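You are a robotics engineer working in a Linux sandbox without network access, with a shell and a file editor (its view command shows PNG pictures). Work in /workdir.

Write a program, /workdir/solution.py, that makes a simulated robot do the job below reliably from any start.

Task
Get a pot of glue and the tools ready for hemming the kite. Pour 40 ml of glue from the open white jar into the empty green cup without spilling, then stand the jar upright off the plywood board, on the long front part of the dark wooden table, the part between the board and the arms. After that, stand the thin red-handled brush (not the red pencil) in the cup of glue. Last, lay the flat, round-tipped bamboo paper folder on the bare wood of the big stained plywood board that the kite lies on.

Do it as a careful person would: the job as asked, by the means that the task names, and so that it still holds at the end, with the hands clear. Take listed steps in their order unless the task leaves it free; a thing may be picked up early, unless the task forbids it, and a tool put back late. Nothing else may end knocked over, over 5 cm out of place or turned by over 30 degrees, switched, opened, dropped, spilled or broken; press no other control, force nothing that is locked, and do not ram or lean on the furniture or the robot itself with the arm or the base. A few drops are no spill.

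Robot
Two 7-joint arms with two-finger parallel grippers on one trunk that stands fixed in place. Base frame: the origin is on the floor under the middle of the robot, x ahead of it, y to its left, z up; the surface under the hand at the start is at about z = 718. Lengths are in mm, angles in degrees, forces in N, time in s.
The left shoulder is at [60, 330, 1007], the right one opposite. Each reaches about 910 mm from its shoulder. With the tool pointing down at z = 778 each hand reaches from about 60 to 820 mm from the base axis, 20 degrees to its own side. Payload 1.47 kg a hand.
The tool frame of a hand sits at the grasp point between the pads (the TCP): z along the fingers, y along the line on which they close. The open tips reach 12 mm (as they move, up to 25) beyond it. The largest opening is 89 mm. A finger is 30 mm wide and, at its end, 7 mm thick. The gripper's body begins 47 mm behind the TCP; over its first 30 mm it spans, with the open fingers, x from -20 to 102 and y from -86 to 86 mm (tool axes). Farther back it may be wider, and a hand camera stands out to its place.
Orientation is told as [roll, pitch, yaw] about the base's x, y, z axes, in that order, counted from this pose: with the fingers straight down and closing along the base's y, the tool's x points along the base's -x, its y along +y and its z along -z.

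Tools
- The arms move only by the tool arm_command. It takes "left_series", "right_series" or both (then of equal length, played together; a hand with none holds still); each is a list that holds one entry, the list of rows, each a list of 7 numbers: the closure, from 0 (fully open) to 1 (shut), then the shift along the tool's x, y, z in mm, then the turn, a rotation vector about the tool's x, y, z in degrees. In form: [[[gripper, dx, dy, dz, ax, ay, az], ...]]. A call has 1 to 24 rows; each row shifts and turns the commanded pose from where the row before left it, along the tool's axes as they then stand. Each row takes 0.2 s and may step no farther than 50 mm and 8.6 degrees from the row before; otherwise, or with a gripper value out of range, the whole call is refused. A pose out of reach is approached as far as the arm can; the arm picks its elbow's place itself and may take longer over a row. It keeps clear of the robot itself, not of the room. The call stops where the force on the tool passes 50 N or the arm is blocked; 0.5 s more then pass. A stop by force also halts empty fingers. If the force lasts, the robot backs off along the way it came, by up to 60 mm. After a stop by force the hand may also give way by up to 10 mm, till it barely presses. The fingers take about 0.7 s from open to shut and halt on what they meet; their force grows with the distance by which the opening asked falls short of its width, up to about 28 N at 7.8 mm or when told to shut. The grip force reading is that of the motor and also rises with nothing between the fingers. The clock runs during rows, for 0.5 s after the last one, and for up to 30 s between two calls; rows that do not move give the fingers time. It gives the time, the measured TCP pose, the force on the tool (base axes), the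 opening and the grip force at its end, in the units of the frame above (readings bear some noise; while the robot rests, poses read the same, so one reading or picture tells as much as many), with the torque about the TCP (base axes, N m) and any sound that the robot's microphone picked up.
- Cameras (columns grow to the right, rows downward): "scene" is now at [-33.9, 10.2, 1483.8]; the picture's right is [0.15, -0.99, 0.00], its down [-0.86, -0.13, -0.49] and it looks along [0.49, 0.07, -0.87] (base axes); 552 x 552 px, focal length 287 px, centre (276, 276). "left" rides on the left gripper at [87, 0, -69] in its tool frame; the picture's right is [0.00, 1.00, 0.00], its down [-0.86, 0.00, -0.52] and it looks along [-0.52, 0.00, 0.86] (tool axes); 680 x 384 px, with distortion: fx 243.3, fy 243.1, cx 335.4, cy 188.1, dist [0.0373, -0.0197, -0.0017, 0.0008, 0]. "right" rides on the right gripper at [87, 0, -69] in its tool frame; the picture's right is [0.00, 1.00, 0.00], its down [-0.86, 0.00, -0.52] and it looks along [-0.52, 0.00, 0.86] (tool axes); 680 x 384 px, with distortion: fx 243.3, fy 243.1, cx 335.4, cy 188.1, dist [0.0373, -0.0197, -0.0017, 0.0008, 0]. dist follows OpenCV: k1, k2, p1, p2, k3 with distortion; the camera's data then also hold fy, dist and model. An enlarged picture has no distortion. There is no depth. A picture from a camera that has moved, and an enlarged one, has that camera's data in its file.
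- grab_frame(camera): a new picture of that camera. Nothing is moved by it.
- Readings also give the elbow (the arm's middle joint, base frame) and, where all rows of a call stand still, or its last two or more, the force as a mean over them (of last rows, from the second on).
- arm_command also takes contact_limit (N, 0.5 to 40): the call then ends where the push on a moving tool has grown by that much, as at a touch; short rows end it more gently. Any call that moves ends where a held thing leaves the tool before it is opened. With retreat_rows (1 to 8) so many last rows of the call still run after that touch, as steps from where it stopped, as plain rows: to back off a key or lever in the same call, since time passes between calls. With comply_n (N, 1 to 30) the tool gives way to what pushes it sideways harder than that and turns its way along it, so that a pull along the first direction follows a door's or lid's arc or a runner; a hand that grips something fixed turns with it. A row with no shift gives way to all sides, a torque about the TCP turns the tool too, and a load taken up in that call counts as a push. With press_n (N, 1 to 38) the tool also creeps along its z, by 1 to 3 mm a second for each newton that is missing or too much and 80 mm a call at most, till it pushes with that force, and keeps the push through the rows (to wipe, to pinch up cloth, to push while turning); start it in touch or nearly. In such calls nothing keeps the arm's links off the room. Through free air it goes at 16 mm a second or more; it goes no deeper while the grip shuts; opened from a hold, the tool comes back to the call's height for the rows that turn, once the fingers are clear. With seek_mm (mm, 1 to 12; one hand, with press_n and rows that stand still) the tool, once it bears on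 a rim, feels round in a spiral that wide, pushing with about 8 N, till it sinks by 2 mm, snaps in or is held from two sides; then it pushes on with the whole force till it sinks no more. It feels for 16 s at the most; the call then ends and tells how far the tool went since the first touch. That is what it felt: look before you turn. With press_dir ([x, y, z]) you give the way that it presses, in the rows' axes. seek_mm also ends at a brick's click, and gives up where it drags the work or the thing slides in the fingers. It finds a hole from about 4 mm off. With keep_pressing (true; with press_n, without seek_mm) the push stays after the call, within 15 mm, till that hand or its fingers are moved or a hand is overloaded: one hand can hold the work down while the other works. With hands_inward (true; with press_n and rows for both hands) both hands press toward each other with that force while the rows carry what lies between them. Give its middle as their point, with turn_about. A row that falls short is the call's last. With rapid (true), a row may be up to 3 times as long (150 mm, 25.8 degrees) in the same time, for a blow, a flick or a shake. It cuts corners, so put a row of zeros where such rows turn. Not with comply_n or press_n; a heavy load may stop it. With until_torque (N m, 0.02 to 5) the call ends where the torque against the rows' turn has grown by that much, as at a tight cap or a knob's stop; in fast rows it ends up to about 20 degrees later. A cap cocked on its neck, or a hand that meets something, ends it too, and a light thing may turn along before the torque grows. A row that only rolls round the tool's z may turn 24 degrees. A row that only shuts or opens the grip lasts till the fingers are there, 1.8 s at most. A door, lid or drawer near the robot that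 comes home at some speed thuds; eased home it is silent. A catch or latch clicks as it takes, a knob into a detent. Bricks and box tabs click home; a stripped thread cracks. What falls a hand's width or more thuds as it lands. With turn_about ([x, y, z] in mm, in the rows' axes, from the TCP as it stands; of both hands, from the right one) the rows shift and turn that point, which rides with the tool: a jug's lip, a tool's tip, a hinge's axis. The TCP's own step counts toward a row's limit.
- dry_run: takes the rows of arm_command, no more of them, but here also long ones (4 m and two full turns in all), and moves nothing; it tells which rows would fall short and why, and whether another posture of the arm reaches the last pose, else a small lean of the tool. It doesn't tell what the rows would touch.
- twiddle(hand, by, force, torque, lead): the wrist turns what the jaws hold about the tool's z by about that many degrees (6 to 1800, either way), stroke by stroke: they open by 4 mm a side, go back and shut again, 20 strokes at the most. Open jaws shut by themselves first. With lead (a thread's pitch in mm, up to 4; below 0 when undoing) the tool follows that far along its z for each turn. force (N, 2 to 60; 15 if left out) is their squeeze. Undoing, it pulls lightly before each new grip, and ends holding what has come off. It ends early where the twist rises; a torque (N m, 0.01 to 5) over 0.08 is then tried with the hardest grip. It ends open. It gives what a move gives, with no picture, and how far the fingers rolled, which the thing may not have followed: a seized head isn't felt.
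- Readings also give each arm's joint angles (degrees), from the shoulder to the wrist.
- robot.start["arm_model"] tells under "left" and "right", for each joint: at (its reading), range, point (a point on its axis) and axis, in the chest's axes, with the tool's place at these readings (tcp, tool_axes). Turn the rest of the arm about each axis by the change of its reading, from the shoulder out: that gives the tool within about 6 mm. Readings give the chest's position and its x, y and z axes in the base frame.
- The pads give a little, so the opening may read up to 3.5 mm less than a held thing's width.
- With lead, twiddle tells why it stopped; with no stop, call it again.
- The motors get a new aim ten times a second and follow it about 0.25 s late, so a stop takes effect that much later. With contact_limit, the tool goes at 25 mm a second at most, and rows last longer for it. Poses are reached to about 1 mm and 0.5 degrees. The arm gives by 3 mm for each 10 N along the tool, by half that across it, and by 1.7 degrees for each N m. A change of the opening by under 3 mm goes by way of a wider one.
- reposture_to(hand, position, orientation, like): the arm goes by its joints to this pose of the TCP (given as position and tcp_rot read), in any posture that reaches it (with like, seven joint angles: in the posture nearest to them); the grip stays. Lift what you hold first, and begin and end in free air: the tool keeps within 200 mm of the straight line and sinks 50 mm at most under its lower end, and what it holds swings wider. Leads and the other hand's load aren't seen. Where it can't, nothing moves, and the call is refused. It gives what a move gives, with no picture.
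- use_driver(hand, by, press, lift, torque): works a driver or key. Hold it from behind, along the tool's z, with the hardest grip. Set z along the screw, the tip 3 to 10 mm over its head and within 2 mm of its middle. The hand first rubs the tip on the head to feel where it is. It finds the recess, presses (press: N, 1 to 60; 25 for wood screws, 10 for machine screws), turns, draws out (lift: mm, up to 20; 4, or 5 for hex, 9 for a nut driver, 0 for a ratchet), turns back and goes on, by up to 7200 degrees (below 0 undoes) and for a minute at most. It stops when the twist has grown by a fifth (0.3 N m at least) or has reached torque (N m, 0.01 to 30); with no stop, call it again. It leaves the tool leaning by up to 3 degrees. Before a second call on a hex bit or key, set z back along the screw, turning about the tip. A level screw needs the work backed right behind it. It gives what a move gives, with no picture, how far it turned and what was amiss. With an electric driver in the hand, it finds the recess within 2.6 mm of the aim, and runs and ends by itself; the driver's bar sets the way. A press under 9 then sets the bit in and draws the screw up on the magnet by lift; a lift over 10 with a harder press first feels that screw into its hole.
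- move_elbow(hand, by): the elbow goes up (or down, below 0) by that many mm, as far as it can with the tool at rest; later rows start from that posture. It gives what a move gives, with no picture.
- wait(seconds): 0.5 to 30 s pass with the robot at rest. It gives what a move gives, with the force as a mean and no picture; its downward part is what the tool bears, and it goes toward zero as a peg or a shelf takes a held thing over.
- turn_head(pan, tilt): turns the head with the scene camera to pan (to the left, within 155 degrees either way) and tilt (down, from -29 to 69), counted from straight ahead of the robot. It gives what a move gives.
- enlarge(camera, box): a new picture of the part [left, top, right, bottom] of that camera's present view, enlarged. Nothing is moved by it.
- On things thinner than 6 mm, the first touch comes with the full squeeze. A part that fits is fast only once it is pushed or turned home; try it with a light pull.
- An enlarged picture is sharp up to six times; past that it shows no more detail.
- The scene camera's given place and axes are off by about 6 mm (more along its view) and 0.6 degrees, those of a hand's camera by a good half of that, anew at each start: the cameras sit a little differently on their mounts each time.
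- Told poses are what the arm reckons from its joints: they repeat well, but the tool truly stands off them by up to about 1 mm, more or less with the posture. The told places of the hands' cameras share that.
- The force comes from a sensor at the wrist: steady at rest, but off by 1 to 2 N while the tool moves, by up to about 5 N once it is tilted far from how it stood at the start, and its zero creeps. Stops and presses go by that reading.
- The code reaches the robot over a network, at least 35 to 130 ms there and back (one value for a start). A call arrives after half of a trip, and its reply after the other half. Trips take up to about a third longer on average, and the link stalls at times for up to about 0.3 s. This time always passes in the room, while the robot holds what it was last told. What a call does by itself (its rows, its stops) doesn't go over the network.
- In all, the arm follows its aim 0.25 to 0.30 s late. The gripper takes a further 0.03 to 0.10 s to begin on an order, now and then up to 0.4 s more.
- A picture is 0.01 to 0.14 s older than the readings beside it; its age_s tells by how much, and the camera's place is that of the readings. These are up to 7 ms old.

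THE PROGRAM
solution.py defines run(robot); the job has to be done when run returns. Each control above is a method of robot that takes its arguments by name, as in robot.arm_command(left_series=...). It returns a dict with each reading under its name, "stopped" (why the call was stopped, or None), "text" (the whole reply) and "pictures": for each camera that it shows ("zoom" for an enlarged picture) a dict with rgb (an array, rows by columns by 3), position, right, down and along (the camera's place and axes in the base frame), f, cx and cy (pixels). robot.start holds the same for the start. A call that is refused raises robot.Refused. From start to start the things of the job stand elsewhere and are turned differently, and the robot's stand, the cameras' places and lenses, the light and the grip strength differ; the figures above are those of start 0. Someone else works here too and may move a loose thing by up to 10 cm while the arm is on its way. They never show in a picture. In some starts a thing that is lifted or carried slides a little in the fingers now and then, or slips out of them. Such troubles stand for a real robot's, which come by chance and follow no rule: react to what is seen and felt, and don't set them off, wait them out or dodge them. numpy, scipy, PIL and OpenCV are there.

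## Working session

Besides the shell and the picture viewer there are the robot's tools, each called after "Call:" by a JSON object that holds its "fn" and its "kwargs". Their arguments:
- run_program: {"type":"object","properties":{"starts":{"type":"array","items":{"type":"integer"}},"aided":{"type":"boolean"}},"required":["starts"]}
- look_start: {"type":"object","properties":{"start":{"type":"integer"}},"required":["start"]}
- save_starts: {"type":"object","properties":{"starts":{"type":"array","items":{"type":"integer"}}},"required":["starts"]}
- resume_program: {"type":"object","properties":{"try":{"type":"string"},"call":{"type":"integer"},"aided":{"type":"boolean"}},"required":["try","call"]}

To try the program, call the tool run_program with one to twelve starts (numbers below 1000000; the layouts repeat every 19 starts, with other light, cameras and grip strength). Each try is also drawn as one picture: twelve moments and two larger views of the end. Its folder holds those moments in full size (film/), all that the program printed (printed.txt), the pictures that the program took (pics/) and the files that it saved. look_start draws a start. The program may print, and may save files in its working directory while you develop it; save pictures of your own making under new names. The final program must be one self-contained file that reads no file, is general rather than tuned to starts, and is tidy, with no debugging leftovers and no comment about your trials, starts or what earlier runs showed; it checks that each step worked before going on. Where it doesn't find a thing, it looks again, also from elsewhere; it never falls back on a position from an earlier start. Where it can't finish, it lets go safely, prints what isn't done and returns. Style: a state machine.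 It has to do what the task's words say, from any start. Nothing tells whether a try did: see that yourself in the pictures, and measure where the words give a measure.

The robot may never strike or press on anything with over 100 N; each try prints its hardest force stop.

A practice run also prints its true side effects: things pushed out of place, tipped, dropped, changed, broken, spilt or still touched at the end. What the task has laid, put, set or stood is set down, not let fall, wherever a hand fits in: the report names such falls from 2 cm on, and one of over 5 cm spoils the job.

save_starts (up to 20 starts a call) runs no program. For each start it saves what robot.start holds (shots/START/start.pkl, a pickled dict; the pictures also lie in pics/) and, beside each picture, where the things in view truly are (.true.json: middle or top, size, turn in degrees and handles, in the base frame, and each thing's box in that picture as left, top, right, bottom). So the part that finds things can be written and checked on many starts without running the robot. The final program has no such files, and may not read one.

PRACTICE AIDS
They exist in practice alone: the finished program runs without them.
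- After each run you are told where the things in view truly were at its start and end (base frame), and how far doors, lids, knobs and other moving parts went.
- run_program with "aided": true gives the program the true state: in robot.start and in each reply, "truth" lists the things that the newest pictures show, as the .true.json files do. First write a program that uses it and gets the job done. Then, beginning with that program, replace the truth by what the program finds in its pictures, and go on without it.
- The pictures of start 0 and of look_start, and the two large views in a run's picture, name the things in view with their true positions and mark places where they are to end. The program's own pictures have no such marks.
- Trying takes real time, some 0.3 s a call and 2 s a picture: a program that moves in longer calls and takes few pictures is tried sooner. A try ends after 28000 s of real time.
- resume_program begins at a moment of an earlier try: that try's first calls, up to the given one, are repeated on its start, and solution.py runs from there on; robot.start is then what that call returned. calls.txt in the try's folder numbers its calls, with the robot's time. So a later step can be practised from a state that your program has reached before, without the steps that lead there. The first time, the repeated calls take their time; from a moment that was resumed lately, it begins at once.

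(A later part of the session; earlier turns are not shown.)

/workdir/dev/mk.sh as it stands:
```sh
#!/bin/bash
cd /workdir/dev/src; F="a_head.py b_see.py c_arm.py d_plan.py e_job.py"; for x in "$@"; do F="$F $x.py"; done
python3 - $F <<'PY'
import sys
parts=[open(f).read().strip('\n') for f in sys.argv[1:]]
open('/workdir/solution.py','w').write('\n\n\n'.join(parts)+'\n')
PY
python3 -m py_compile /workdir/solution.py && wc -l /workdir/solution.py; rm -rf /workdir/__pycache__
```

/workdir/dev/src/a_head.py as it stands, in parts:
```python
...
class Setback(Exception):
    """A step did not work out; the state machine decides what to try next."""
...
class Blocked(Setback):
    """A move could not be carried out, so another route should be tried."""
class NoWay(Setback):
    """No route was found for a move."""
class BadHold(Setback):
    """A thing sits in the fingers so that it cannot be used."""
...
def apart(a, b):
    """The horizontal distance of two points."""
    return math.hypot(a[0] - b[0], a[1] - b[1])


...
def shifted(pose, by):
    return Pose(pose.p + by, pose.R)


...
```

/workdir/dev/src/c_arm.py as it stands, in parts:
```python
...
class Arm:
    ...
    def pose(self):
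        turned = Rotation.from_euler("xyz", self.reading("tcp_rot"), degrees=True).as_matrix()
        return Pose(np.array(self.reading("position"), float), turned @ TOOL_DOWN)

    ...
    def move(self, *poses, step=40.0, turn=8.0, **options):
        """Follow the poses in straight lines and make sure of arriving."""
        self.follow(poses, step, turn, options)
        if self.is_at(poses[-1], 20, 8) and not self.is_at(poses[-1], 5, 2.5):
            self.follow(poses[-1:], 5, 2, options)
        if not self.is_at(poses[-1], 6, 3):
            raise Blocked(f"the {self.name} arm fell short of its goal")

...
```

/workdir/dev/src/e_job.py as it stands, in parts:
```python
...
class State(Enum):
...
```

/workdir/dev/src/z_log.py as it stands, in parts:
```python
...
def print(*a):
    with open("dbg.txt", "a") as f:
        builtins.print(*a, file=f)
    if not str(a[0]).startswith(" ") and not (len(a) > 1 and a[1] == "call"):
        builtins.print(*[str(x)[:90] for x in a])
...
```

```bash
cd /workdir; cat > dev/src/z_fault.py <<'E'
# ================= fault injection (practice only): exercises the recovery states
PLANS = {(528, 60): ["lifted", "midpour", "brush_noway", "brush_badhold"], (417, 80): ["lookout", "cup_hidden", "cup_hidden_brush", "giveup_folder"]}
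FAULTS = []
def once(tag):
    if tag in FAULTS:
        FAULTS.remove(tag); print("   FAULT", tag); return True
def before(name, hook):
    f = getattr(Job, name)
    def wrapped(self, *a, **k):
        hook(self, *a)
        return f(self, *a, **k)
    setattr(Job, name, wrapped)
def h_watch(self):
    near = apart(self.arm.pose.p, self.grasp.p) < 20
    if (near and once("lifted")) or (not near and once("lookout")) or (self.glue > 20 and once("midpour")):
        raise BadHold("injected")
before("watch_jar", h_watch)
def h_confirm(self, name, reach, *a):
    if name == "cup" and ((reach == 20 and once("cup_hidden")) or (self.held == "brush" and once("cup_hidden_brush"))):
        raise Blocked("injected")
before("confirm", h_confirm)
def h_flat(self, name, approaches, onward):
    if name == "brush" and once("brush_noway"): raise NoWay("injected")
before("pick_up_flat", h_flat)
def h_brush(self):
    if self.state is State.STAND_BRUSH and self.arm.pose.p[2] > 930 and once("brush_badhold"): raise BadHold("injected")
before("watch_brush", h_brush)
def h_lay(self):
    if self.held == "folder" and once("giveup_folder"):
        self.arm.move(shifted(self.arm.pose, np.array([-40, -60, 0]))); self.tries["folder"] = 99; raise Setback("injected")
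before("lay_on_board", h_lay)
_run = run
def run(robot):
    for t in robot.start.get("truth", []):
        if t["name"] == "rinse cup": FAULTS.extend(PLANS.get((round(t["centre"][0]), round(t["centre"][1])), []))
    _run(robot)
E
dev/mk.sh z_log z_fault
```

```text
1697 /workdir/solution.py
```

Call:
{"fn": "run_program", "kwargs": {"starts": [0,3,25,2], "aided": true}}

```text
start 0: the program ran to its end; ended at 400 s after 315 calls; force stops 0; side effects: none; picture: runs/015_start0/film.png
truly, at the start (base frame, mm): glue jar middle [719.0, 20.0, 766.0], turned 116.0 degrees; rinse cup middle [528.0, 60.0, 761.0], turned 35.0 degrees; bench front leaf top [375.0, 98.0, 718.0], turned -90.0 degrees; glue brush middle [677.0, -249.0, 723.0], turned -84.0 degrees; bamboo paper folder middle [488.0, -126.0, 721.0], turned -5.0 degrees; plywood work board top [910.0, -180.0, 720.0], turned -90.0 degrees; paper offcut middle [490.0, -287.0, 720.0], its own corners [[468.0, -248.0, 718.0], [478.0, -300.0, 722.0], [507.0, -330.0, 718.0], [499.0, -226.0, 718.0]], 100% lying open; paper offcut middle [522.0, -253.0, 719.0], its own corners [[500.0, -223.0, 718.0], [469.0, -245.0, 718.0], [558.0, -286.0, 718.0], [555.0, -253.0, 718.0]], 100% lying open; paper offcut middle [552.0, -220.0, 719.0], its own corners [[532.0, -207.0, 723.0], [535.0, -244.0, 719.0], [567.0, -255.0, 718.0], [568.0, -195.0, 718.0]], 100% lying open; paper offcut middle [485.0, -358.0, 720.0], its own corners [[449.0, -344.0, 718.0], [460.0, -370.0, 718.0], [494.0, -373.0, 721.0], [518.0, -345.0, 718.0]], 100% lying open
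truly, at the end (base frame, mm): glue jar middle [385.0, 248.0, 764.0], turned 142.0 degrees; rinse cup middle [527.0, 56.0, 761.0], turned 36.0 degrees; bench front leaf top [375.0, 98.0, 718.0], turned -90.0 degrees; glue brush middle [545.0, 73.0, 794.0], turned -131.0 degrees; bamboo paper folder middle [672.0, -207.0, 723.0], turned -90.0 degrees; plywood work board top [910.0, -180.0, 720.0], turned -90.0 degrees; thread spool middle [485.0, 570.0, 739.0], turned -90.0 degrees; clothes peg middle [495.0, 640.0, 723.0], turned -70.0 degrees; clothes peg middle [570.0, 650.0, 723.0], turned -20.0 degrees; pencil middle [630.0, 590.0, 722.0], turned -2.0 degrees; line spool middle [505.0, -428.0, 738.0], turned -70.0 degrees; small open bag middle [505.0, -428.0, 734.0]
BRING_JAR: injected
POUR: injected
BRING_BRUSH: the left arm was stopped: stopped in row 8 (left hand): the held thing left t
STAND_BRUSH: injected
RECOVER: the left arm fell short of its goal
RECOVER: the left arm fell short of its goal
RECOVER: the left arm fell short of its goal
RECOVER: the left arm fell short of its goal
RECOVER: the left arm fell short of its goal
RECOVER: the left arm fell short of its goal
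RECOVER: the left arm fell short of its goal
RECOVER: the left arm fell short of its goal
RECOVER: the left arm fell short of its goal
RECOVER: the left arm fell short of its goal
All done; the cup holds about 38 ml of glue.
END t 397.7

start 3: the program ran to its end; ended at 286 s after 218 calls; force stops 0; side effects: none; picture: runs/015_start3/film.png
truly, at the start (base frame, mm): glue jar middle [808.0, 20.0, 766.0], turned 102.0 degrees; rinse cup middle [417.0, 80.0, 761.0], turned 58.0 degrees; bench front leaf top [375.0, 97.0, 718.0], turned -90.0 degrees; glue brush middle [661.0, -213.0, 723.0], turned 78.0 degrees; bamboo paper folder middle [511.0, 93.0, 721.0], turned -101.0 degrees; plywood work board top [910.0, -180.0, 720.0], turned -90.0 degrees; paper offcut middle [522.0, -253.0, 719.0], its own corners [[500.0, -223.0, 718.0], [469.0, -246.0, 718.0], [558.0, -286.0, 718.0], [555.0, -253.0, 718.0]], 100% lying open; paper offcut middle [490.0, -287.0, 720.0], its own corners [[468.0, -248.0, 718.0], [478.0, -300.0, 722.0], [507.0, -330.0, 718.0], [499.0, -226.0, 718.0]], 100% lying open; paper offcut middle [552.0, -220.0, 719.0], its own corners [[532.0, -207.0, 723.0], [535.0, -244.0, 719.0], [567.0, -255.0, 718.0], [568.0, -196.0, 718.0]], 100% lying open; paper offcut middle [547.0, -314.0, 720.0], its own corners [[542.0, -289.0, 718.0], [533.0, -330.0, 718.0], [558.0, -323.0, 720.0], [559.0, -303.0, 718.0]], 100% lying open; paper offcut middle [523.0, -335.0, 720.0], its own corners [[502.0, -327.0, 719.0], [507.0, -337.0, 719.0], [545.0, -350.0, 718.0], [531.0, -328.0, 718.0]], 100% lying open; paper offcut middle [485.0, -358.0, 720.0], its own corners [[449.0, -344.0, 718.0], [460.0, -370.0, 718.0], [494.0, -373.0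, 721.0], [518.0, -345.0, 718.0]], 100% lying open; line spool middle [505.0, -428.0, 738.0], turned -70.0 degrees; small open bag middle [505.0, -428.0, 734.0]; paper scrap middle [713.0, -67.0, 721.0], its own corners [[700.0, -63.0, 720.0], [715.0, -80.0, 720.0], [724.0, -74.0, 720.0], [712.0, -53.0, 720.0]], 100% lying open
truly, at the end (base frame, mm): glue jar middle [296.0, 332.0, 764.0], turned -162.0 degrees; rinse cup middle [400.0, 58.0, 761.0], turned 52.0 degrees; bench front leaf top [375.0, 97.0, 718.0], turned -90.0 degrees; glue brush middle [378.0, 69.0, 793.0], turned -27.0 degrees; bamboo paper folder middle [512.0, 93.0, 721.0], turned -101.0 degrees; plywood work board top [910.0, -180.0, 720.0], turned -90.0 degrees; paper scrap middle [713.0, -67.0, 721.0], its own corners [[700.0, -63.0, 720.0], [715.0, -80.0, 720.0], [724.0, -74.0, 720.0], [712.0, -53.0, 720.0]], 100% lying open; thread spool middle [485.0, 570.0, 739.0], turned -90.0 degrees; clothes peg middle [495.0, 640.0, 723.0], turned -70.0 degrees; clothes peg middle [570.0, 650.0, 723.0], turned -20.0 degrees; paper offcut middle [552.0, -220.0, 719.0], its own corners [[532.0, -207.0, 723.0], [535.0, -244.0, 719.0], [567.0, -255.0, 718.0], [568.0, -196.0, 718.0]], 100% lying open; pencil middle [630.0, 590.0, 722.0], turned -2.0 degrees; paper offcut middle [522.0, -253.0, 719.0], its own corners [[500.0, -223.0, 718.0], [469.0, -246.0, 718.0], [558.0, -286.0, 718.0], [555.0, -253.0, 718.0]], 100% lying open
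BRING_JAR: injected
BRING_JAR: injected
BRING_BRUSH: the right arm was stopped: stopped in row 8 (right hand): the held thing left
BRING_BRUSH: injected
LAY_FOLDER: injected
Not done: lay the folder on the board
END t 285.5

start 25: the program ran to its end; ended at 169 s after 138 calls; force stops 0; side effects: none; picture: runs/015_start25/film.png
truly, at the start (base frame, mm): glue jar middle [817.0, -104.0, 766.0], turned -58.0 degrees; rinse cup middle [474.0, -81.0, 761.0], turned 92.0 degrees; bench front leaf top [375.0, -3.0, 718.0], turned -90.0 degrees; glue brush middle [678.0, -75.0, 723.0], turned -83.0 degrees; bamboo paper folder middle [322.0, -359.0, 721.0], turned -144.0 degrees; plywood work board top [910.0, -280.0, 720.0], turned -90.0 degrees; paper offcut middle [490.0, -387.0, 720.0], its own corners [[468.0, -348.0, 718.0], [478.0, -400.0, 722.0], [507.0, -430.0, 718.0], [499.0, -326.0, 718.0]], 100% lying open; paper offcut middle [522.0, -353.0, 719.0], its own corners [[500.0, -323.0, 718.0], [469.0, -346.0, 718.0], [558.0, -386.0, 718.0], [555.0, -353.0, 718.0]], 100% lying open; paper offcut middle [552.0, -320.0, 719.0], its own corners [[532.0, -307.0, 723.0], [535.0, -344.0, 719.0], [567.0, -355.0, 718.0], [568.0, -296.0, 718.0]], 100% lying open; paper offcut middle [485.0, -458.0, 720.0], its own corners [[449.0, -444.0, 718.0], [460.0, -470.0, 718.0], [494.0, -473.0, 721.0], [518.0, -445.0, 718.0]], 100% lying open; paper offcut middle [523.0, -435.0, 720.0], its own corners [[502.0, -427.0, 719.0], [507.0, -437.0, 719.0], [545.0, -450.0, 718.0], [531.0, -428.0, 718.0]], 100% lying open; paper offcut middle [547.0, -414.0, 720.0], its own corners [[542.0, -389.0, 718.0], [533.0, -430.0, 718.0], [558.0, -423.0, 720.0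], [559.0, -403.0, 718.0]], 100% lying open
truly, at the end (base frame, mm): glue jar middle [453.0, 154.0, 764.0], turned 26.0 degrees; rinse cup middle [474.0, -81.0, 761.0], turned 92.0 degrees; bench front leaf top [375.0, -3.0, 718.0], turned -90.0 degrees; glue brush middle [666.0, -26.0, 723.0], turned -110.0 degrees; bamboo paper folder middle [322.0, -359.0, 721.0], turned -144.0 degrees; plywood work board top [910.0, -280.0, 720.0], turned -90.0 degrees; line spool middle [505.0, -528.0, 738.0], turned -70.0 degrees; small open bag middle [505.0, -528.0, 734.0]; clothes peg middle [495.0, 540.0, 723.0], turned -70.0 degrees; thread spool middle [485.0, 470.0, 739.0], turned -90.0 degrees; clothes peg middle [570.0, 550.0, 723.0], turned -20.0 degrees; paper offcut middle [485.0, -458.0, 720.0], its own corners [[449.0, -444.0, 718.0], [460.0, -470.0, 718.0], [494.0, -473.0, 721.0], [518.0, -445.0, 718.0]], 100% lying open; paper offcut middle [523.0, -435.0, 720.0], its own corners [[502.0, -427.0, 719.0], [507.0, -437.0, 719.0], [545.0, -450.0, 718.0], [531.0, -428.0, 718.0]], 100% lying open
TAKE_BRUSH: the right arm was stopped: stopped in row 2 (right hand): the held thing left 
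BRING_BRUSH: the left arm was stopped: stopped in row 11 (left hand): the held thing left 
RECOVER: the left arm fell short of its goal
RECOVER: the left arm fell short of its goal
RECOVER: the left arm fell short of its goal
RECOVER: the left arm fell short of its goal
RECOVER: the left arm fell short of its goal
RECOVER: the left arm fell short of its goal
RECOVER: the left arm fell short of its goal
RECOVER: the left arm fell short of its goal
RECOVER: the left arm fell short of its goal
RECOVER: the left arm fell short of its goal
RECOVER: the left arm fell short of its goal
RECOVER: the left arm fell short of its goal
Not done: stand the brush in the cup; lay the folder on the board
END t 166.2

start 2: the program ran to its end; ended at 259 s after 197 calls; force stops 0; side effects: none; picture: runs/015_start2/film.png
truly, at the start (base frame, mm): glue jar middle [728.0, -95.0, 766.0], turned 167.0 degrees; rinse cup middle [564.0, -68.0, 761.0], turned -145.0 degrees; bench front leaf top [375.0, -2.0, 718.0], turned -90.0 degrees; glue brush middle [694.0, -445.0, 723.0], turned 90.0 degrees; bamboo paper folder middle [465.0, -119.0, 721.0], turned -82.0 degrees; plywood work board top [910.0, -280.0, 720.0], turned -90.0 degrees; paper offcut middle [490.0, -387.0, 720.0], its own corners [[468.0, -348.0, 718.0], [478.0, -400.0, 722.0], [507.0, -430.0, 718.0], [499.0, -326.0, 718.0]], 100% lying open; paper offcut middle [485.0, -458.0, 720.0], its own corners [[449.0, -444.0, 718.0], [460.0, -470.0, 718.0], [494.0, -473.0, 721.0], [518.0, -445.0, 718.0]], 100% lying open; line spool middle [505.0, -528.0, 738.0], turned -70.0 degrees; paper offcut middle [523.0, -435.0, 720.0], its own corners [[502.0, -427.0, 719.0], [507.0, -437.0, 719.0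], [545.0, -449.0, 718.0], [531.0, -428.0, 718.0]], 100% lying open; paper offcut middle [547.0, -414.0, 720.0], its own corners [[542.0, -389.0, 718.0], [533.0, -430.0, 718.0], [558.0, -423.0, 720.0], [559.0, -403.0, 718.0]], 100% lying open; paper offcut middle [522.0, -353.0, 719.0], its own corners [[500.0, -323.0, 718.0], [469.0, -345.0, 718.0], [558.0, -386.0, 718.0], [555.0, -353.0, 718.0]], 100% lying open; small open bag middle [505.0, -528.0, 734.0]; paper offcut middle [552.0, -320.0, 719.0], its own corners [[532.0, -307.0, 723.0], [535.0, -344.0, 719.0], [567.0, -355.0, 718.0], [568.0, -295.0, 718.0]], 100% lying open; paper strip middle [683.0, -600.0, 720.0], its own corners [[598.0, -582.0, 720.0], [601.0, -607.0, 720.0], [770.0, -611.0, 720.0], [763.0, -590.0, 720.0]], 100% lying open
truly, at the end (base frame, mm): glue jar middle [386.0, 123.0, 764.0], turned -145.0 degrees; rinse cup middle [564.0, -68.0, 761.0], turned -145.0 degrees; bench front leaf top [375.0, -2.0, 718.0], turned -90.0 degrees; glue brush middle [574.0, -46.0, 793.0], turned -113.0 degrees; bamboo paper folder middle [694.0, -283.0, 723.0], turned -120.0 degrees; plywood work board top [910.0, -280.0, 720.0], turned -90.0 degrees; line spool middle [505.0, -528.0, 738.0], turned -70.0 degrees; small open bag middle [505.0, -528.0, 734.0]; clothes peg middle [495.0, 540.0, 723.0], turned -70.0 degrees; thread spool middle [485.0, 470.0, 739.0], turned -90.0 degrees; clothes peg middle [570.0, 550.0, 723.0], turned -20.0 degrees; paper offcut middle [485.0, -458.0, 720.0], its own corners [[449.0, -444.0, 718.0], [460.0, -470.0, 718.0], [494.0, -473.0, 721.0], [518.0, -445.0, 718.0]], 100% lying open; paper offcut middle [523.0, -435.0, 720.0], its own corners [[502.0, -427.0,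 719.0], [507.0, -437.0, 719.0], [545.0, -449.0, 718.0], [531.0, -428.0, 718.0]], 100% lying open
BRING_JAR: the jar has slid in the fingers
All done; the cup holds about 39 ml of glue.
END t 257.0
```

```bash
cd /workdir; ls; ls dev dev/src runs; wc -l dev/src/*; cat dev/src/a_head*
```

```text
dev
pics
runs
shots
solution.py
start0
dev:
base.py
crop.py
cupfit.py
d1.py
data.py
e1.py
e2.py
e3.py
e4a.py
e5.py
e6.py
ed.py
ev.py
ev2.py
ev3.py
j1.py
j2.py
j3.py
k2.py
kin.py
lv.py
meas.py
mk.sh
mont.py
pic.py
s1.py
s2.py
s3.py
s4.py
src
src_v1
t1.py
t2.py
t3.py
t4.py
t5.py

dev/src:
a_head.py
b_see.py
c_arm.py
d_plan.py
e_job.py
z_aided0.py
z_exp1.py
z_fault.py
z_log.py

runs:
002_start0
003_start0
004_start0
005_start0
006_start0
007_start0
008_start0
008_start3
009_start0
009_start10
009_start15
009_start3
010_start20
010_start21
010_start23
010_start24
010_start25
010_start26
010_start28
010_start30
010_start32
010_start33
010_start36
010_start37
011_start15
012_start0
012_start10
012_start21
012_start3
013_start0
013_start3
014_start14
014_start15
014_start25
014_start3
014_start30
014_start36
015_start0
015_start2
015_start25
015_start3
  198 dev/src/a_head.py
  389 dev/src/b_see.py
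  265 dev/src/c_arm.py
  189 dev/src/d_plan.py
  533 dev/src/e_job.py
   70 dev/src/z_aided0.py
   40 dev/src/z_exp1.py
   36 dev/src/z_fault.py
   77 dev/src/z_log.py
 1797 total
"""Pour 40 ml of glue into the cup, put the jar down, stand the brush in the cup, lay the folder on the board.

The head camera finds the things, the hand cameras confirm them from close by, and the amount
poured is read from the level of the glue in the cup.  Lengths are in mm, angles in degrees.
"""
import math
from collections import Counter, namedtuple
from enum import Enum, auto
from functools import cache
from itertools import chain, islice, product

import cv2
import numpy as np
from scipy import ndimage
from scipy.optimize import least_squares
from scipy.spatial.transform import Rotation

TABLE_Z = 718.0
BOARD_Z = 720.0
FRONT_PART = 555.0

JAR_HEIGHT = 92.0
JAR_RADIUS = 33.5
JAR_MOUTH = 28.3
JAR_BORE = 23.7
JAR_GRIP_HEIGHT = 37.0
JAR_GRIP_DIP = 22.0

CUP_HEIGHT = 85.0
CUP_RIM = 38.3
CUP_FLOOR = 4.5
CUP_BORE_FLOOR = 29.8
CUP_BORE_TOP = 36.8

BRUSH_LENGTH = 173.0
BRUSH_HANDLE = 137.0
BRUSH_WIDTH = 7.0
BRUSH_GRIP = 36.0
BRUSH_DEPTH = 22.5

FOLDER_LENGTH = 149.0
FOLDER_WIDTH = 22.0

GLUE_ML = 40.0
DRY_TILT, FIRST_TILT, LAST_TILT = 62.0, 78.0, 112.0
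ML_PER_DEGREE = 4.5

FREE_Z = 960.0
CARRY_HEIGHT = 42.0
WORK_AREA = np.array([[195.0, -640.0, TABLE_Z], [960.0, 380.0, TABLE_Z]])

UP = np.array([0.0, 0.0, 1.0])
TOOL_DOWN = np.diag([-1.0, 1.0, -1.0])

Pose = namedtuple("Pose", "p R")
Thing = namedtuple("Thing", "at along", defaults=[None])
Hold = namedtuple("Hold", "point dip")


class Setback(Exception):
    """A step did not work out; the state machine decides what to try next."""

    tries = 1


class Lost(Setback):
    """A thing shows in no view, which uses up many of the step's tries."""

    tries = 6


class Blocked(Setback):
    """A move could not be carried out, so another route should be tried."""


class NoWay(Setback):
    """No route was found for a move."""


class BadHold(Setback):
    """A thing sits in the fingers so that it cannot be used."""


class Refusal(Blocked):
    """The robot refused a call and moved nothing."""


# ---------------------------------------------------------------- geometry

def unit(v):
    return v / np.linalg.norm(v)


def level(heading):
    """The horizontal unit vector of a heading."""
    return np.array([math.cos(math.radians(heading)), math.sin(math.radians(heading)), 0.0])


def heading_of(v):
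    return math.degrees(math.atan2(v[1], v[0]))


def wrap(angle):
    return (angle + 180.0) % 360.0 - 180.0


def at_height(point, z):
    return np.array([point[0], point[1], z])


def apart(a, b):
    """The horizontal distance of two points."""
    return math.hypot(a[0] - b[0], a[1] - b[1])


def tool_axes(heading, dip):
    """Fingers along `heading`, sunk by `dip`, closing horizontally, the camera on top."""
    ahead, s, c = level(heading), math.sin(math.radians(dip)), math.cos(math.radians(dip))
    x, z = ahead * s + UP * c, ahead * c - UP * s
    return np.column_stack([x, np.cross(z, x), z])


def facing(pose):
    """The heading that `tool_axes` would take for this pose."""
    return heading_of(np.cross(UP, pose.R[:, 1]))


def dip_of(pose):
    return math.degrees(math.atan2(-pose.R[2, 2], pose.R[2, 0]))


def in_room(pose, points):
    """Points of the tool frame in the base frame."""
    return pose.p + np.asarray(points) @ pose.R.T


def in_tool(pose, points):
    return (np.asarray(points) - pose.p) @ pose.R


def turn_vector(R):
    return Rotation.from_matrix(R).as_rotvec()


def angle_between(Ra, Rb):
    return math.degrees(np.linalg.norm(turn_vector(Ra.T @ Rb)))


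def shifted(pose, by):
    return Pose(pose.p + by, pose.R)


def backed_off(pose, distance):
    return shifted(pose, -distance * pose.R[:, 2])


def raised(pose, z):
    return Pose(at_height(pose.p, z), pose.R)


def subdivide(start, poses, step, turn):
    """The poses of a path from `start`, no two farther apart than `step` and `turn`."""
    path = []
    for goal in poses:
        spin = turn_vector(start.R.T @ goal.R)
        count = max(np.linalg.norm(goal.p - start.p) / step, math.degrees(np.linalg.norm(spin)) / turn)
        count = max(1, math.ceil(count - 0.02))
        for k in np.arange(1, count + 1) / count:
            path.append(Pose(start.p + (goal.p - start.p) * k, start.R @ Rotation.from_rotvec(spin * k).as_matrix()))
        start = goal
    return path


def around(count):
    return np.linspace(0, 2 * math.pi, count, endpoint=False)


def circle(centre, radius, angles):
    """Points of a horizontal circle; radius and angles (radians) broadcast."""
    ring = np.stack([np.cos(angles), np.sin(angles), np.zeros_like(angles)], -1)
    return np.asarray(centre) + np.asarray(radius)[..., None] * ring


def square_around(centre, half):
    return np.array([centre - [half, half, 0], centre + [half, half, 0]])


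def quarters(area):
    """Four overlapping parts of a rectangle."""
    size = area[1] - area[0]
    return [area[0] + size * [[x, y, 0], [x + 0.6, y + 0.6, 0]] for x, y in product((0, 0.4), repeat=2)]


def corners(area, height):
    """The corners of the box that stands on a rectangle of the table."""
    return np.array(list(product(area[:, 0], area[:, 1], (TABLE_Z, TABLE_Z + height))))
```

```bash
cd /workdir; cat dev/src/c_arm*
```

```text
# ---------------------------------------------------------------- arms

def hand_spheres(opening):
    """The hand as spheres (x, y, z, radius) in the tool frame."""
    spheres = [(0, 0, -72, 26), (-42, 0, -97, 22), (93, 0, -76, 20), (65, 0, -105, 12),
               (0, 0, -180, 42), (0, 0, -225, 45), (0, 0, -262, 48)]
    for s in (-1, 1):
        spheres += [(0, s * (opening / 2 + 2), z, 14) for z in (8, -10, -26)]
        spheres += [(0, s * (40 + 0.36 * opening), -58, 15), (0, s * (24 + 0.42 * opening), -38, 14),
                    (12, s * 40, -59, 14), (-12, s * 40, -59, 14),
                    (0, s * 28, -72, 26), (0, s * 22, -105, 33), (0, s * 15, -135, 38)]
    return np.array(spheres, float)


def rod_spheres(one_end, other_end, radius):
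    return np.column_stack([np.linspace(one_end, other_end, 10), np.full(10, radius)])


def finger_reach(opening):
    """How far the finger tips stand out beyond the TCP."""
    return 25.0 - 13.0 * (opening / 89.0) ** 3


def clearance(poses, spheres, columns):
    """The least gap between spheres carried through the poses and upright columns (x, y, radius, top)."""
    columns, gap = np.array(columns, float), math.inf
    for pose in subdivide(poses[0], poses, 20, 10):
        centres = in_room(pose, spheres[:, :3])
        beside = np.linalg.norm(centres[:, None, :2] - columns[:, :2], axis=2) - columns[:, 2]
        above = centres[:, 2:3] - columns[:, 3]
        gap = min(gap, (np.hypot(np.maximum(beside, 0), np.maximum(above, 0)) - spheres[:, 3:]).min())
    return gap


class Link:
    """The robot, with its latest readings."""

    def __init__(self, robot):
        self.robot = robot
        self.readings = dict(robot.start)

    def call(self, control, **arguments):
        try:
            reply = getattr(self.robot, control)(**arguments)
        except self.robot.Refused as refusal:
            raise Refusal(f"{control} was refused: {refusal}") from None
        self.readings.update(reply)
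        return reply

    def wait(self, seconds):
        self.call("wait", seconds=seconds)

    def enlarge(self, camera, frame, points):
        """An enlarged picture of the part of the camera's view that holds the points."""
        height, width = frame.rgb.shape[:2]
        uv = frame.project(points)
        low = np.clip(uv.min(0), 0, [width - 40, height - 40])
        high = np.clip(uv.max(0), low + 40, [width, height])
        box = [int(v) for v in (*low, *high)]
        return Picture(self.call("enlarge", camera=camera, box=box)["pictures"]["zoom"])


class Arm:
    """One arm: its kinematics, its moves, its gripper and its camera."""

    FULL_OPENING = 89.0
    SPARE_TRAVEL = np.radians([8, 8, 8, 2, 8, 8, 8])
    LEAST_BEND = math.radians(26)

    def __init__(self, link, name):
        self.link, self.name = link, name
        self.side = 1 if name == "left" else -1
        start = link.robot.start
        model, chest = start["arm_model"][name], np.array(start["chest position"])
        self.rest = np.radians(model["at"])
        self.limits = np.radians(model["range"])
        self.axes = np.array([unit(np.array(axis)) for axis in model["axis"]])
        self.crosses = np.array([np.cross(np.eye(3), axis) for axis in self.axes])
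        self.points = np.array(model["point"]) + chest
        self.home = Pose(np.array(model["tcp"]) + chest, np.array(model["tool_axes"]).T)
        self.shoulder = self.points[1]
        self.closure = 0.0
        self.lens = Picture(start["pictures"][name])
        self.lens_place = in_tool(self.pose, self.lens.position)
        self.lens_axes = self.pose.R.T @ self.lens.axes

    def reading(self, what):
        return self.link.readings[f"{self.name}_{what}"]

    @property
    def pose(self):
        turned = Rotation.from_euler("xyz", self.reading("tcp_rot"), degrees=True).as_matrix()
        return Pose(np.array(self.reading("position"), float), turned @ TOOL_DOWN)

    @property
    def joints(self):
        return np.radians(self.reading("joint angles"))

    @property
    def opening(self):
        return self.reading("gripper_width")

    def bearing(self, point):
        return heading_of(point - self.shoulder)

    def above(self, pose):
        """The pose in free air over the given one, drawn toward the shoulder where that is far away."""
        excess = np.clip(apart(pose.p, self.shoulder) - 640, 0, 110)
        return raised(shifted(pose, -excess * level(self.bearing(pose.p))), FREE_Z)

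    def forward(self, q):
        """The tool's pose and its Jacobian at the joint angles q."""
        R, t = np.eye(3), np.zeros(3)
        axes, points = np.empty((7, 3)), np.empty((7, 3))
        for i, angle in enumerate(q - self.rest):
            axes[i], points[i] = R @ self.axes[i], R @ self.points[i] + t
            K = self.crosses[i]
            R = R @ (np.eye(3) + math.sin(angle) * K + (1 - math.cos(angle)) * K @ K)
            t = points[i] - R @ self.points[i]
        pose = Pose(R @ self.home.p + t, R @ self.home.R)
        return pose, np.vstack([np.cross(axes, pose.p - points).T / 300, axes.T])

    def ease(self, q):
        """How far the posture is from the joints' stops and from a stretched elbow; below 0 it is too near."""
        spare = np.minimum(q - self.limits[:, 0], self.limits[:, 1] - q) - self.SPARE_TRAVEL
        return min(spare.min(), q[3] - self.LEAST_BEND)

    def solve(self, goal, q, rounds, weights=np.ones(7)):
        """Joint angles near q that reach the goal, or None."""
        for _ in range(rounds):
            pose, J = self.forward(q)
            error = np.r_[(goal.p - pose.p) / 300, turn_vector(goal.R @ pose.R.T)]
            if np.linalg.norm(error) < 2e-3:
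                return np.radians(wrap(np.degrees(q)))
            step = weights * (J.T @ np.linalg.solve((J * weights) @ J.T + 1e-3 * np.eye(6), error))
            q = q + step * min(1.0, 0.4 / np.abs(step).max())
        return None

    def posture(self, goal):
        """A posture for the goal with the elbow up and the wrist bent its roomy way, or None."""
        swing = -self.side * self.bearing(goal.p)
        weights = np.array([1, 1, 0.1, 1, 1, 1, 4.0])
        for twist, (lift, bend, roll) in product((0, 35, -35), ((30, 95, 0), (30, 95, 80), (30, 95, -80), (-20, 140, 0))):
            q = self.solve(goal, np.radians([swing - twist, lift, twist, bend, roll, 60, -1.5 * roll]), 40, weights)
            if q is not None and self.ease(q) > 0 and math.degrees(q[5]) > 12 and abs(math.degrees(q[2])) < 60:
                return q
        return None

    def trace(self, q, poses):
        """The posture after following the poses from q, or None where the arm could not."""
        if q is None:
            return None
        least = min(0.0, self.ease(q) - 0.05)
        for pose in subdivide(self.forward(q)[0], poses, 50, 12):
            reached = self.solve(pose, q, 12)
            if reached is None or np.abs(reached - q).max() > 1.0 or self.ease(reached) < least:
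                return None
            q = reached
        return q

    def rows(self, path):
        rows, last = [], self.pose
        for pose in path:
            spin = np.degrees(turn_vector(last.R.T @ pose.R))
            rows.append([self.closure, *in_tool(last, pose.p).tolist(), *spin.tolist()])
            last = pose
        return rows

    def send(self, rows, **options):
        return self.link.call("arm_command", **{f"{self.name}_series": [rows]}, **options)["stopped"]

    def can_follow(self, poses):
        """Ask the robot whether the arm reaches all of the poses from where it is."""
        reply = self.link.call("dry_run", **{f"{self.name}_series": [self.rows(poses)]})
        return not any("would fall short" in name for name in reply)

    def follow(self, poses, step, turn, options):
        path = subdivide(self.pose, poses, step, turn)
        for first in range(0, len(path), 24):
            stopped = self.send(self.rows(path[first:first + 24]), **options)
            if stopped:
                raise Blocked(f"the {self.name} arm was stopped: {stopped}")

    def is_at(self, goal, distance, angle):
        return np.linalg.norm(self.pose.p - goal.p) < distance and angle_between(self.pose.R, goal.R) < angle

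    def move(self, *poses, step=40.0, turn=8.0, **options):
        """Follow the poses in straight lines and make sure of arriving."""
        self.follow(poses, step, turn, options)
        if self.is_at(poses[-1], 20, 8) and not self.is_at(poses[-1], 5, 2.5):
            self.follow(poses[-1:], 5, 2, options)
        if not self.is_at(poses[-1], 6, 3):
            raise Blocked(f"the {self.name} arm fell short of its goal")

    def touch_down(self, z, slack):
        """Creep down until the tool meets something, which has to happen within `slack` of the height z."""
        for _ in range(5):
            depths = np.arange(1.4, self.pose.p[2] - z + slack + 6, 1.4)[:24]
            met = self.send(self.rows(shifted(self.pose, -depth * UP) for depth in depths), contact_limit=3.5)
            if self.pose.p[2] < z - slack:
                raise Setback(f"the {self.name} hand did not meet the surface")
            if met and self.pose.p[2] < z + slack:
                return
        raise Blocked(f"the {self.name} hand met something above the surface")

    def swing_to(self, goal, q):
        """Go to the goal in the posture q; both ends must be well above everything."""
        try:
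            self.reposture(goal, q)
        except Refusal:
            halfway = Pose(at_height((goal.p + self.pose.p) / 2, 1080.0), tool_axes(self.bearing(goal.p), 90))
            self.reposture(halfway, self.posture(halfway))
            self.reposture(goal, q)

    def reposture(self, goal, q):
        orientation = Rotation.from_matrix(goal.R @ TOOL_DOWN).as_euler("xyz", degrees=True)
        like = {} if q is None else {"like": np.degrees(q).tolist()}
        reply = self.link.call("reposture_to", hand=self.name, position=goal.p.tolist(),
                               orientation=orientation.tolist(), **like)
        if reply["stopped"]:
            raise Blocked(f"the {self.name} arm was stopped: {reply['stopped']}")
        if not self.is_at(goal, 15, 6):
            raise Blocked(f"the {self.name} arm fell short of its goal")

    def set_opening(self, opening):
        self.closure = float(np.clip(1 - opening / self.FULL_OPENING, 0, 1))
        self.send([[self.closure, 0, 0, 0, 0, 0, 0]])

    def look(self, points):
        """An enlarged picture of the points from the hand's camera."""
        pose = self.pose
        self.lens.position, self.lens.axes = in_room(pose, self.lens_place), pose.R @ self.lens_axes
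        return self.link.enlarge(self.name, self.lens, points)

    def park(self):
        """Go to the side, out of the head camera's sight of the work."""
        goal = Pose(np.array([400.0, 670.0 * self.side, 1080.0]), tool_axes(0, 90))
        if np.linalg.norm(self.pose.p - goal.p) > 20:
            self.swing_to(goal, self.posture(goal))

    def viewing_pose(self, target, heading, dip, distance):
        """The tool pose that puts the target in the upper middle of the camera's view."""
        R = tool_axes(heading, dip)
        sight = R @ self.lens_axes @ unit(np.array([0.0, -0.3, 1.0]))
        return Pose(target - distance * sight - R @ self.lens_place, R)


class Head:
    """The camera on the head; `correction` is added to its told place."""

    def __init__(self, link):
        self.link = link
        self.frame = None
        self.correction = np.zeros(3)

    def aim(self, point):
        eye = Picture(self.link.robot.start["pictures"]["scene"]).position
        tilt = math.degrees(math.atan2(eye[2] - point[2], apart(point, eye)))
        self.link.call("turn_head", pan=heading_of(point - eye), tilt=tilt)
        self.frame = Picture(self.link.call("grab_frame", camera="scene")["pictures"]["scene"])

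    def look(self, points):
        picture = self.link.enlarge("scene", self.frame, points - self.correction)
        picture.position += self.correction
        return picture
```

```bash
cd /workdir; cat dev/src/d_plan*
```

```text
# ---------------------------------------------------------------- planning

Route = namedtuple("Route", "arm poses first_posture last_posture")


def route(arm, poses, posture=None):
    """The poses as a route if the arm can follow them, from the posture given or from one that suits."""
    first = arm.posture(poses[0]) if posture is None else posture
    last = arm.trace(first, poses)
    return None if last is None else Route(arm, poses, first, last)


def held_pose(hold, place, heading, tilt):
    """The tool pose that puts the held point at the place, the held thing tilted forward."""
    R = tool_axes(heading, hold.dip + tilt)
    return Pose(place - R @ hold.point, R)


def sideways(arm, point, angle):
    """The heading that turns from the arm's line of reach toward the other arm."""
    return arm.bearing(point) - arm.side * angle


def take_routes(arms, postures, approaches, opening, columns, onward):
    """Ways to a grasp from which the thing can be carried on; roomy ones come first."""
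    spheres = hand_spheres(opening)
    options = [(clearance(poses, spheres, columns), arm, posture, poses)
               for rank in zip(*map(approaches, arms)) for arm, posture, poses in zip(arms, postures, rank)]
    for gap, arm, posture, poses in sorted(options, key=lambda option: -min(option[0] // 8, 3)):
        found = route(arm, poses, posture) if gap > 4 else None
        if found and any(onward(arm, found.last_posture, shifted(poses[-1], CARRY_HEIGHT * UP))):
            yield found


def glide(start, goal, lift, bend, spin):
    """A path from one pose to another that arches up by `lift`, bows to the left by `bend` and turns by `spin`."""
    left, shares = level(heading_of(goal.p - start.p) + 90), np.linspace(0, 1, 9)
    return [Pose(start.p + k * (goal.p - start.p) + bend * bow * left + lift * math.sqrt(bow) * UP,
                 tool_axes(facing(start) + k * spin, dip_of(start) + k * (dip_of(goal) - dip_of(start))))
            for k, bow in zip(shares, np.sin(math.pi * shares))]


def carry_routes(arm, posture, start, endings, spheres, columns):
    """Ways to carry a thing over the table to one of the endings, which are lists of poses.

    Low and short ways and early endings come first.
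    """
    room = min(30, clearance([start], spheres, columns) - 2)
    nearest_x = min(start.p[0], WORK_AREA[0, 0]) - 5

    @cache
    def is_usable(index):
        return clearance(endings[index][:1], spheres, columns) > room and route(arm, endings[index])

    options = []
    for index, lift, bend in product(range(len(endings)), (0, 45, 100, 180), (0, 90, -90, 180, -180, 280, -280)):
        turn = wrap(facing(endings[index][0]) - facing(start))
        options += [(12 * index / len(endings) + lift / 4 + abs(bend) / 45 + abs(spin) / 70, index, lift, bend, spin)
                    for spin in (turn, turn - math.copysign(360, turn))]
    for _, index, *shape in sorted(options):
        if is_usable(index):
            path = glide(start, endings[index][0], *shape)
            if min(pose.p[0] for pose in path) > nearest_x and clearance(path, spheres, columns) > room:
                yield route(arm, path + endings[index], posture)


def lip_of(hold):
    return Hold(hold.point + JAR_MOUTH * tool_axes(0, hold.dip)[0], hold.dip)


def jar_spheres(hold):
    axis = tool_axes(0, hold.dip)[2]
    jar = rod_spheres(hold.point - 25 * axis, hold.point - (JAR_HEIGHT - 18) * axis, JAR_RADIUS + 3)
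    return np.vstack([hand_spheres(2 * JAR_RADIUS), jar])


JAR_HOLD = Hold((JAR_HEIGHT - JAR_GRIP_HEIGHT) * tool_axes(0, JAR_GRIP_DIP)[2], JAR_GRIP_DIP)


def jar_approaches(arm, jar):
    for angle in (35, 50, 20, 65, 80, 5, 95, -30, -50):
        heading = sideways(arm, jar.at, angle)
        grasp = Pose(jar.at + JAR_GRIP_HEIGHT * UP, tool_axes(heading, JAR_GRIP_DIP))
        lookout = shifted(raised(grasp, FREE_Z), -170 * level(heading))
        yield [lookout, backed_off(grasp, 85), backed_off(grasp, 52), grasp]


def lip_height(tilt):
    """How high above the table the lip has to be for the jar's side to clear the cup."""
    return CUP_HEIGHT + np.interp(tilt, [0, 30, 50, 60, 70, 80, 90], [115, 100, 64, 47, 36, 28, 23])


def pour_pose(hold, cup, heading, tilt, higher=0.0):
    """The tilted jar with its lip over the middle of the cup."""
    lip = cup.at + (lip_height(tilt) + higher) * UP + 3 * level(heading)
    return held_pose(lip_of(hold), lip, heading, tilt)


POURING = ((DRY_TILT, 30), (DRY_TILT, 0), (80, 0), (95, 0), (108, 0))


def pour_routes(arm, posture, start, hold, cup, columns):
    """Upright and low to a lookout before the cup, and from there on to pouring."""
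    endings = []
    for heading in (sideways(arm, cup.at, angle) for angle in (75, 90, 60, 105, 45)):
        lookout = held_pose(hold, cup.at - 150 * level(heading) + (JAR_HEIGHT + CARRY_HEIGHT) * UP, heading, 0)
        endings.append([lookout] + [pour_pose(hold, cup, heading, *stage) for stage in POURING])
    return carry_routes(arm, posture, start, endings, jar_spheres(hold), columns)


def jar_down_routes(arm, hold, places, columns, room):
    """Ways to stand the jar on one of the places and to leave it with that much room around the open hand."""
    spheres, endings = hand_spheres(Arm.FULL_OPENING), []
    for place, heading in places:
        down = held_pose(hold, place + JAR_HEIGHT * UP, heading, 0)
        back = backed_off(down, 85)
        poses = [shifted(down, CARRY_HEIGHT * UP), down, back, raised(back, FREE_Z)]
        if clearance(poses, spheres, columns) > room:
            endings.append(poses)
    return carry_routes(arm, arm.joints, arm.pose, endings, jar_spheres(hold), columns)


def flat_approach(arm, point, heading, dip, opening):
    """From above until the finger tips stand on the surface on either side of the point."""
    R = tool_axes(heading, dip)
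    tips = at_height(point, TABLE_Z + 1 + 8 * abs(math.cos(math.radians(dip))))
    grasp = Pose(tips - finger_reach(opening) * R[:, 2], R)
    return [arm.above(grasp), shifted(grasp, 45 * UP), grasp]


def handle_approaches(arm, brush, opening):
    point = brush.at - (BRUSH_LENGTH / 2 - BRUSH_GRIP) * brush.along
    return [flat_approach(arm, point, heading_of(-brush.along), dip, opening) for dip in (90, 102, 78)]


def brush_hold(lifted):
    """The hold of the brush by its tip, once it is lifted straight up."""
    dip = dip_of(lifted) - 90
    return Hold(BRUSH_DEPTH * UP + (BRUSH_GRIP - BRUSH_LENGTH) * tool_axes(0, dip)[2], dip)


def brush_poses(hold, cup, heading, stages):
    """The poses for stages given as the tip's offset from the cup, its height, and the brush's lean."""
    return [held_pose(hold, cup.at + ahead * level(heading) + z * UP, heading, lean) for ahead, z, lean in stages]


BRUSH_TO_LOOKOUT = ((-330, CARRY_HEIGHT + 5, 90), (-230, 60, 50))
BRUSH_TO_RIM = ((-120, CUP_HEIGHT + 35, 28), (-2, CUP_HEIGHT + 30, 14))
BRUSH_TO_FLOOR = ((-8, 40, 19), (-14, CUP_FLOOR + 5, 26))


def brush_routes(arm, posture, start, hold, cup, folder, columns):
    """Ways into the cup, which is the first column; those that lean the handle away from the folder come first."""
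    def crowding(heading):
        return max(0.0, 170 - apart(cup.at + 70 * level(heading), folder.at)) if folder else 0.0

    rod = rod_spheres(hold.point, hold.point + BRUSH_LENGTH * tool_axes(0, hold.dip)[2], BRUSH_WIDTH)
    spheres, endings = np.vstack([hand_spheres(BRUSH_WIDTH), rod]), []
    for heading in sorted((sideways(arm, cup.at, angle) for angle in (70, 85, 55, 100, 40, -60, -80)), key=crowding):
        poses = brush_poses(hold, cup, heading, BRUSH_TO_LOOKOUT + BRUSH_TO_RIM + BRUSH_TO_FLOOR)
        if clearance(poses[1:], spheres, columns[1:]) > 15:
            raise_by = max(0.0, 30 - clearance(poses[:2], spheres, columns[1:]))
            endings.append([shifted(poses[0], raise_by * UP), *poses[1:], backed_off(poses[-1], 70)])
    return carry_routes(arm, posture, start, endings, spheres, columns)


def middle_approaches(arm, thing, opening):
    return [flat_approach(arm, thing.at + shift * thing.along, heading_of(way * thing.along), dip, opening)
            for dip, shift, way in product((90, 70), (0, 25, -25, 45, -45), (1, -1))]


def middle_hold(lifted, thing):
    """The hold of a flat thing by the middle of its underside, once it is lifted straight up."""
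    return Hold(in_tool(lifted, at_height(thing.at, TABLE_Z + 1 + CARRY_HEIGHT)), dip_of(lifted))


def board_routes(arm, posture, start, hold, places, columns):
    """Ways to lay a long flat thing on one of the places."""
    half = (FOLDER_LENGTH / 2 - 8) * tool_axes(0, hold.dip)[0]
    rod = rod_spheres(hold.point - half, hold.point + half, FOLDER_WIDTH / 2 + 2)
    spheres, endings = np.vstack([hand_spheres(50), rod]), []
    for place in places:
        headings = (heading_of(place.along), heading_of(-place.along))
        for heading in sorted(headings, key=lambda heading: abs(wrap(heading - facing(start)))):
            down = held_pose(hold, place.at, heading, 0)
            poses = [shifted(down, CARRY_HEIGHT * UP), down, arm.above(down)]
            if clearance(poses[1:], spheres, columns) > 25:
                endings.append(poses)
    return carry_routes(arm, posture, start, endings, spheres, columns)
```

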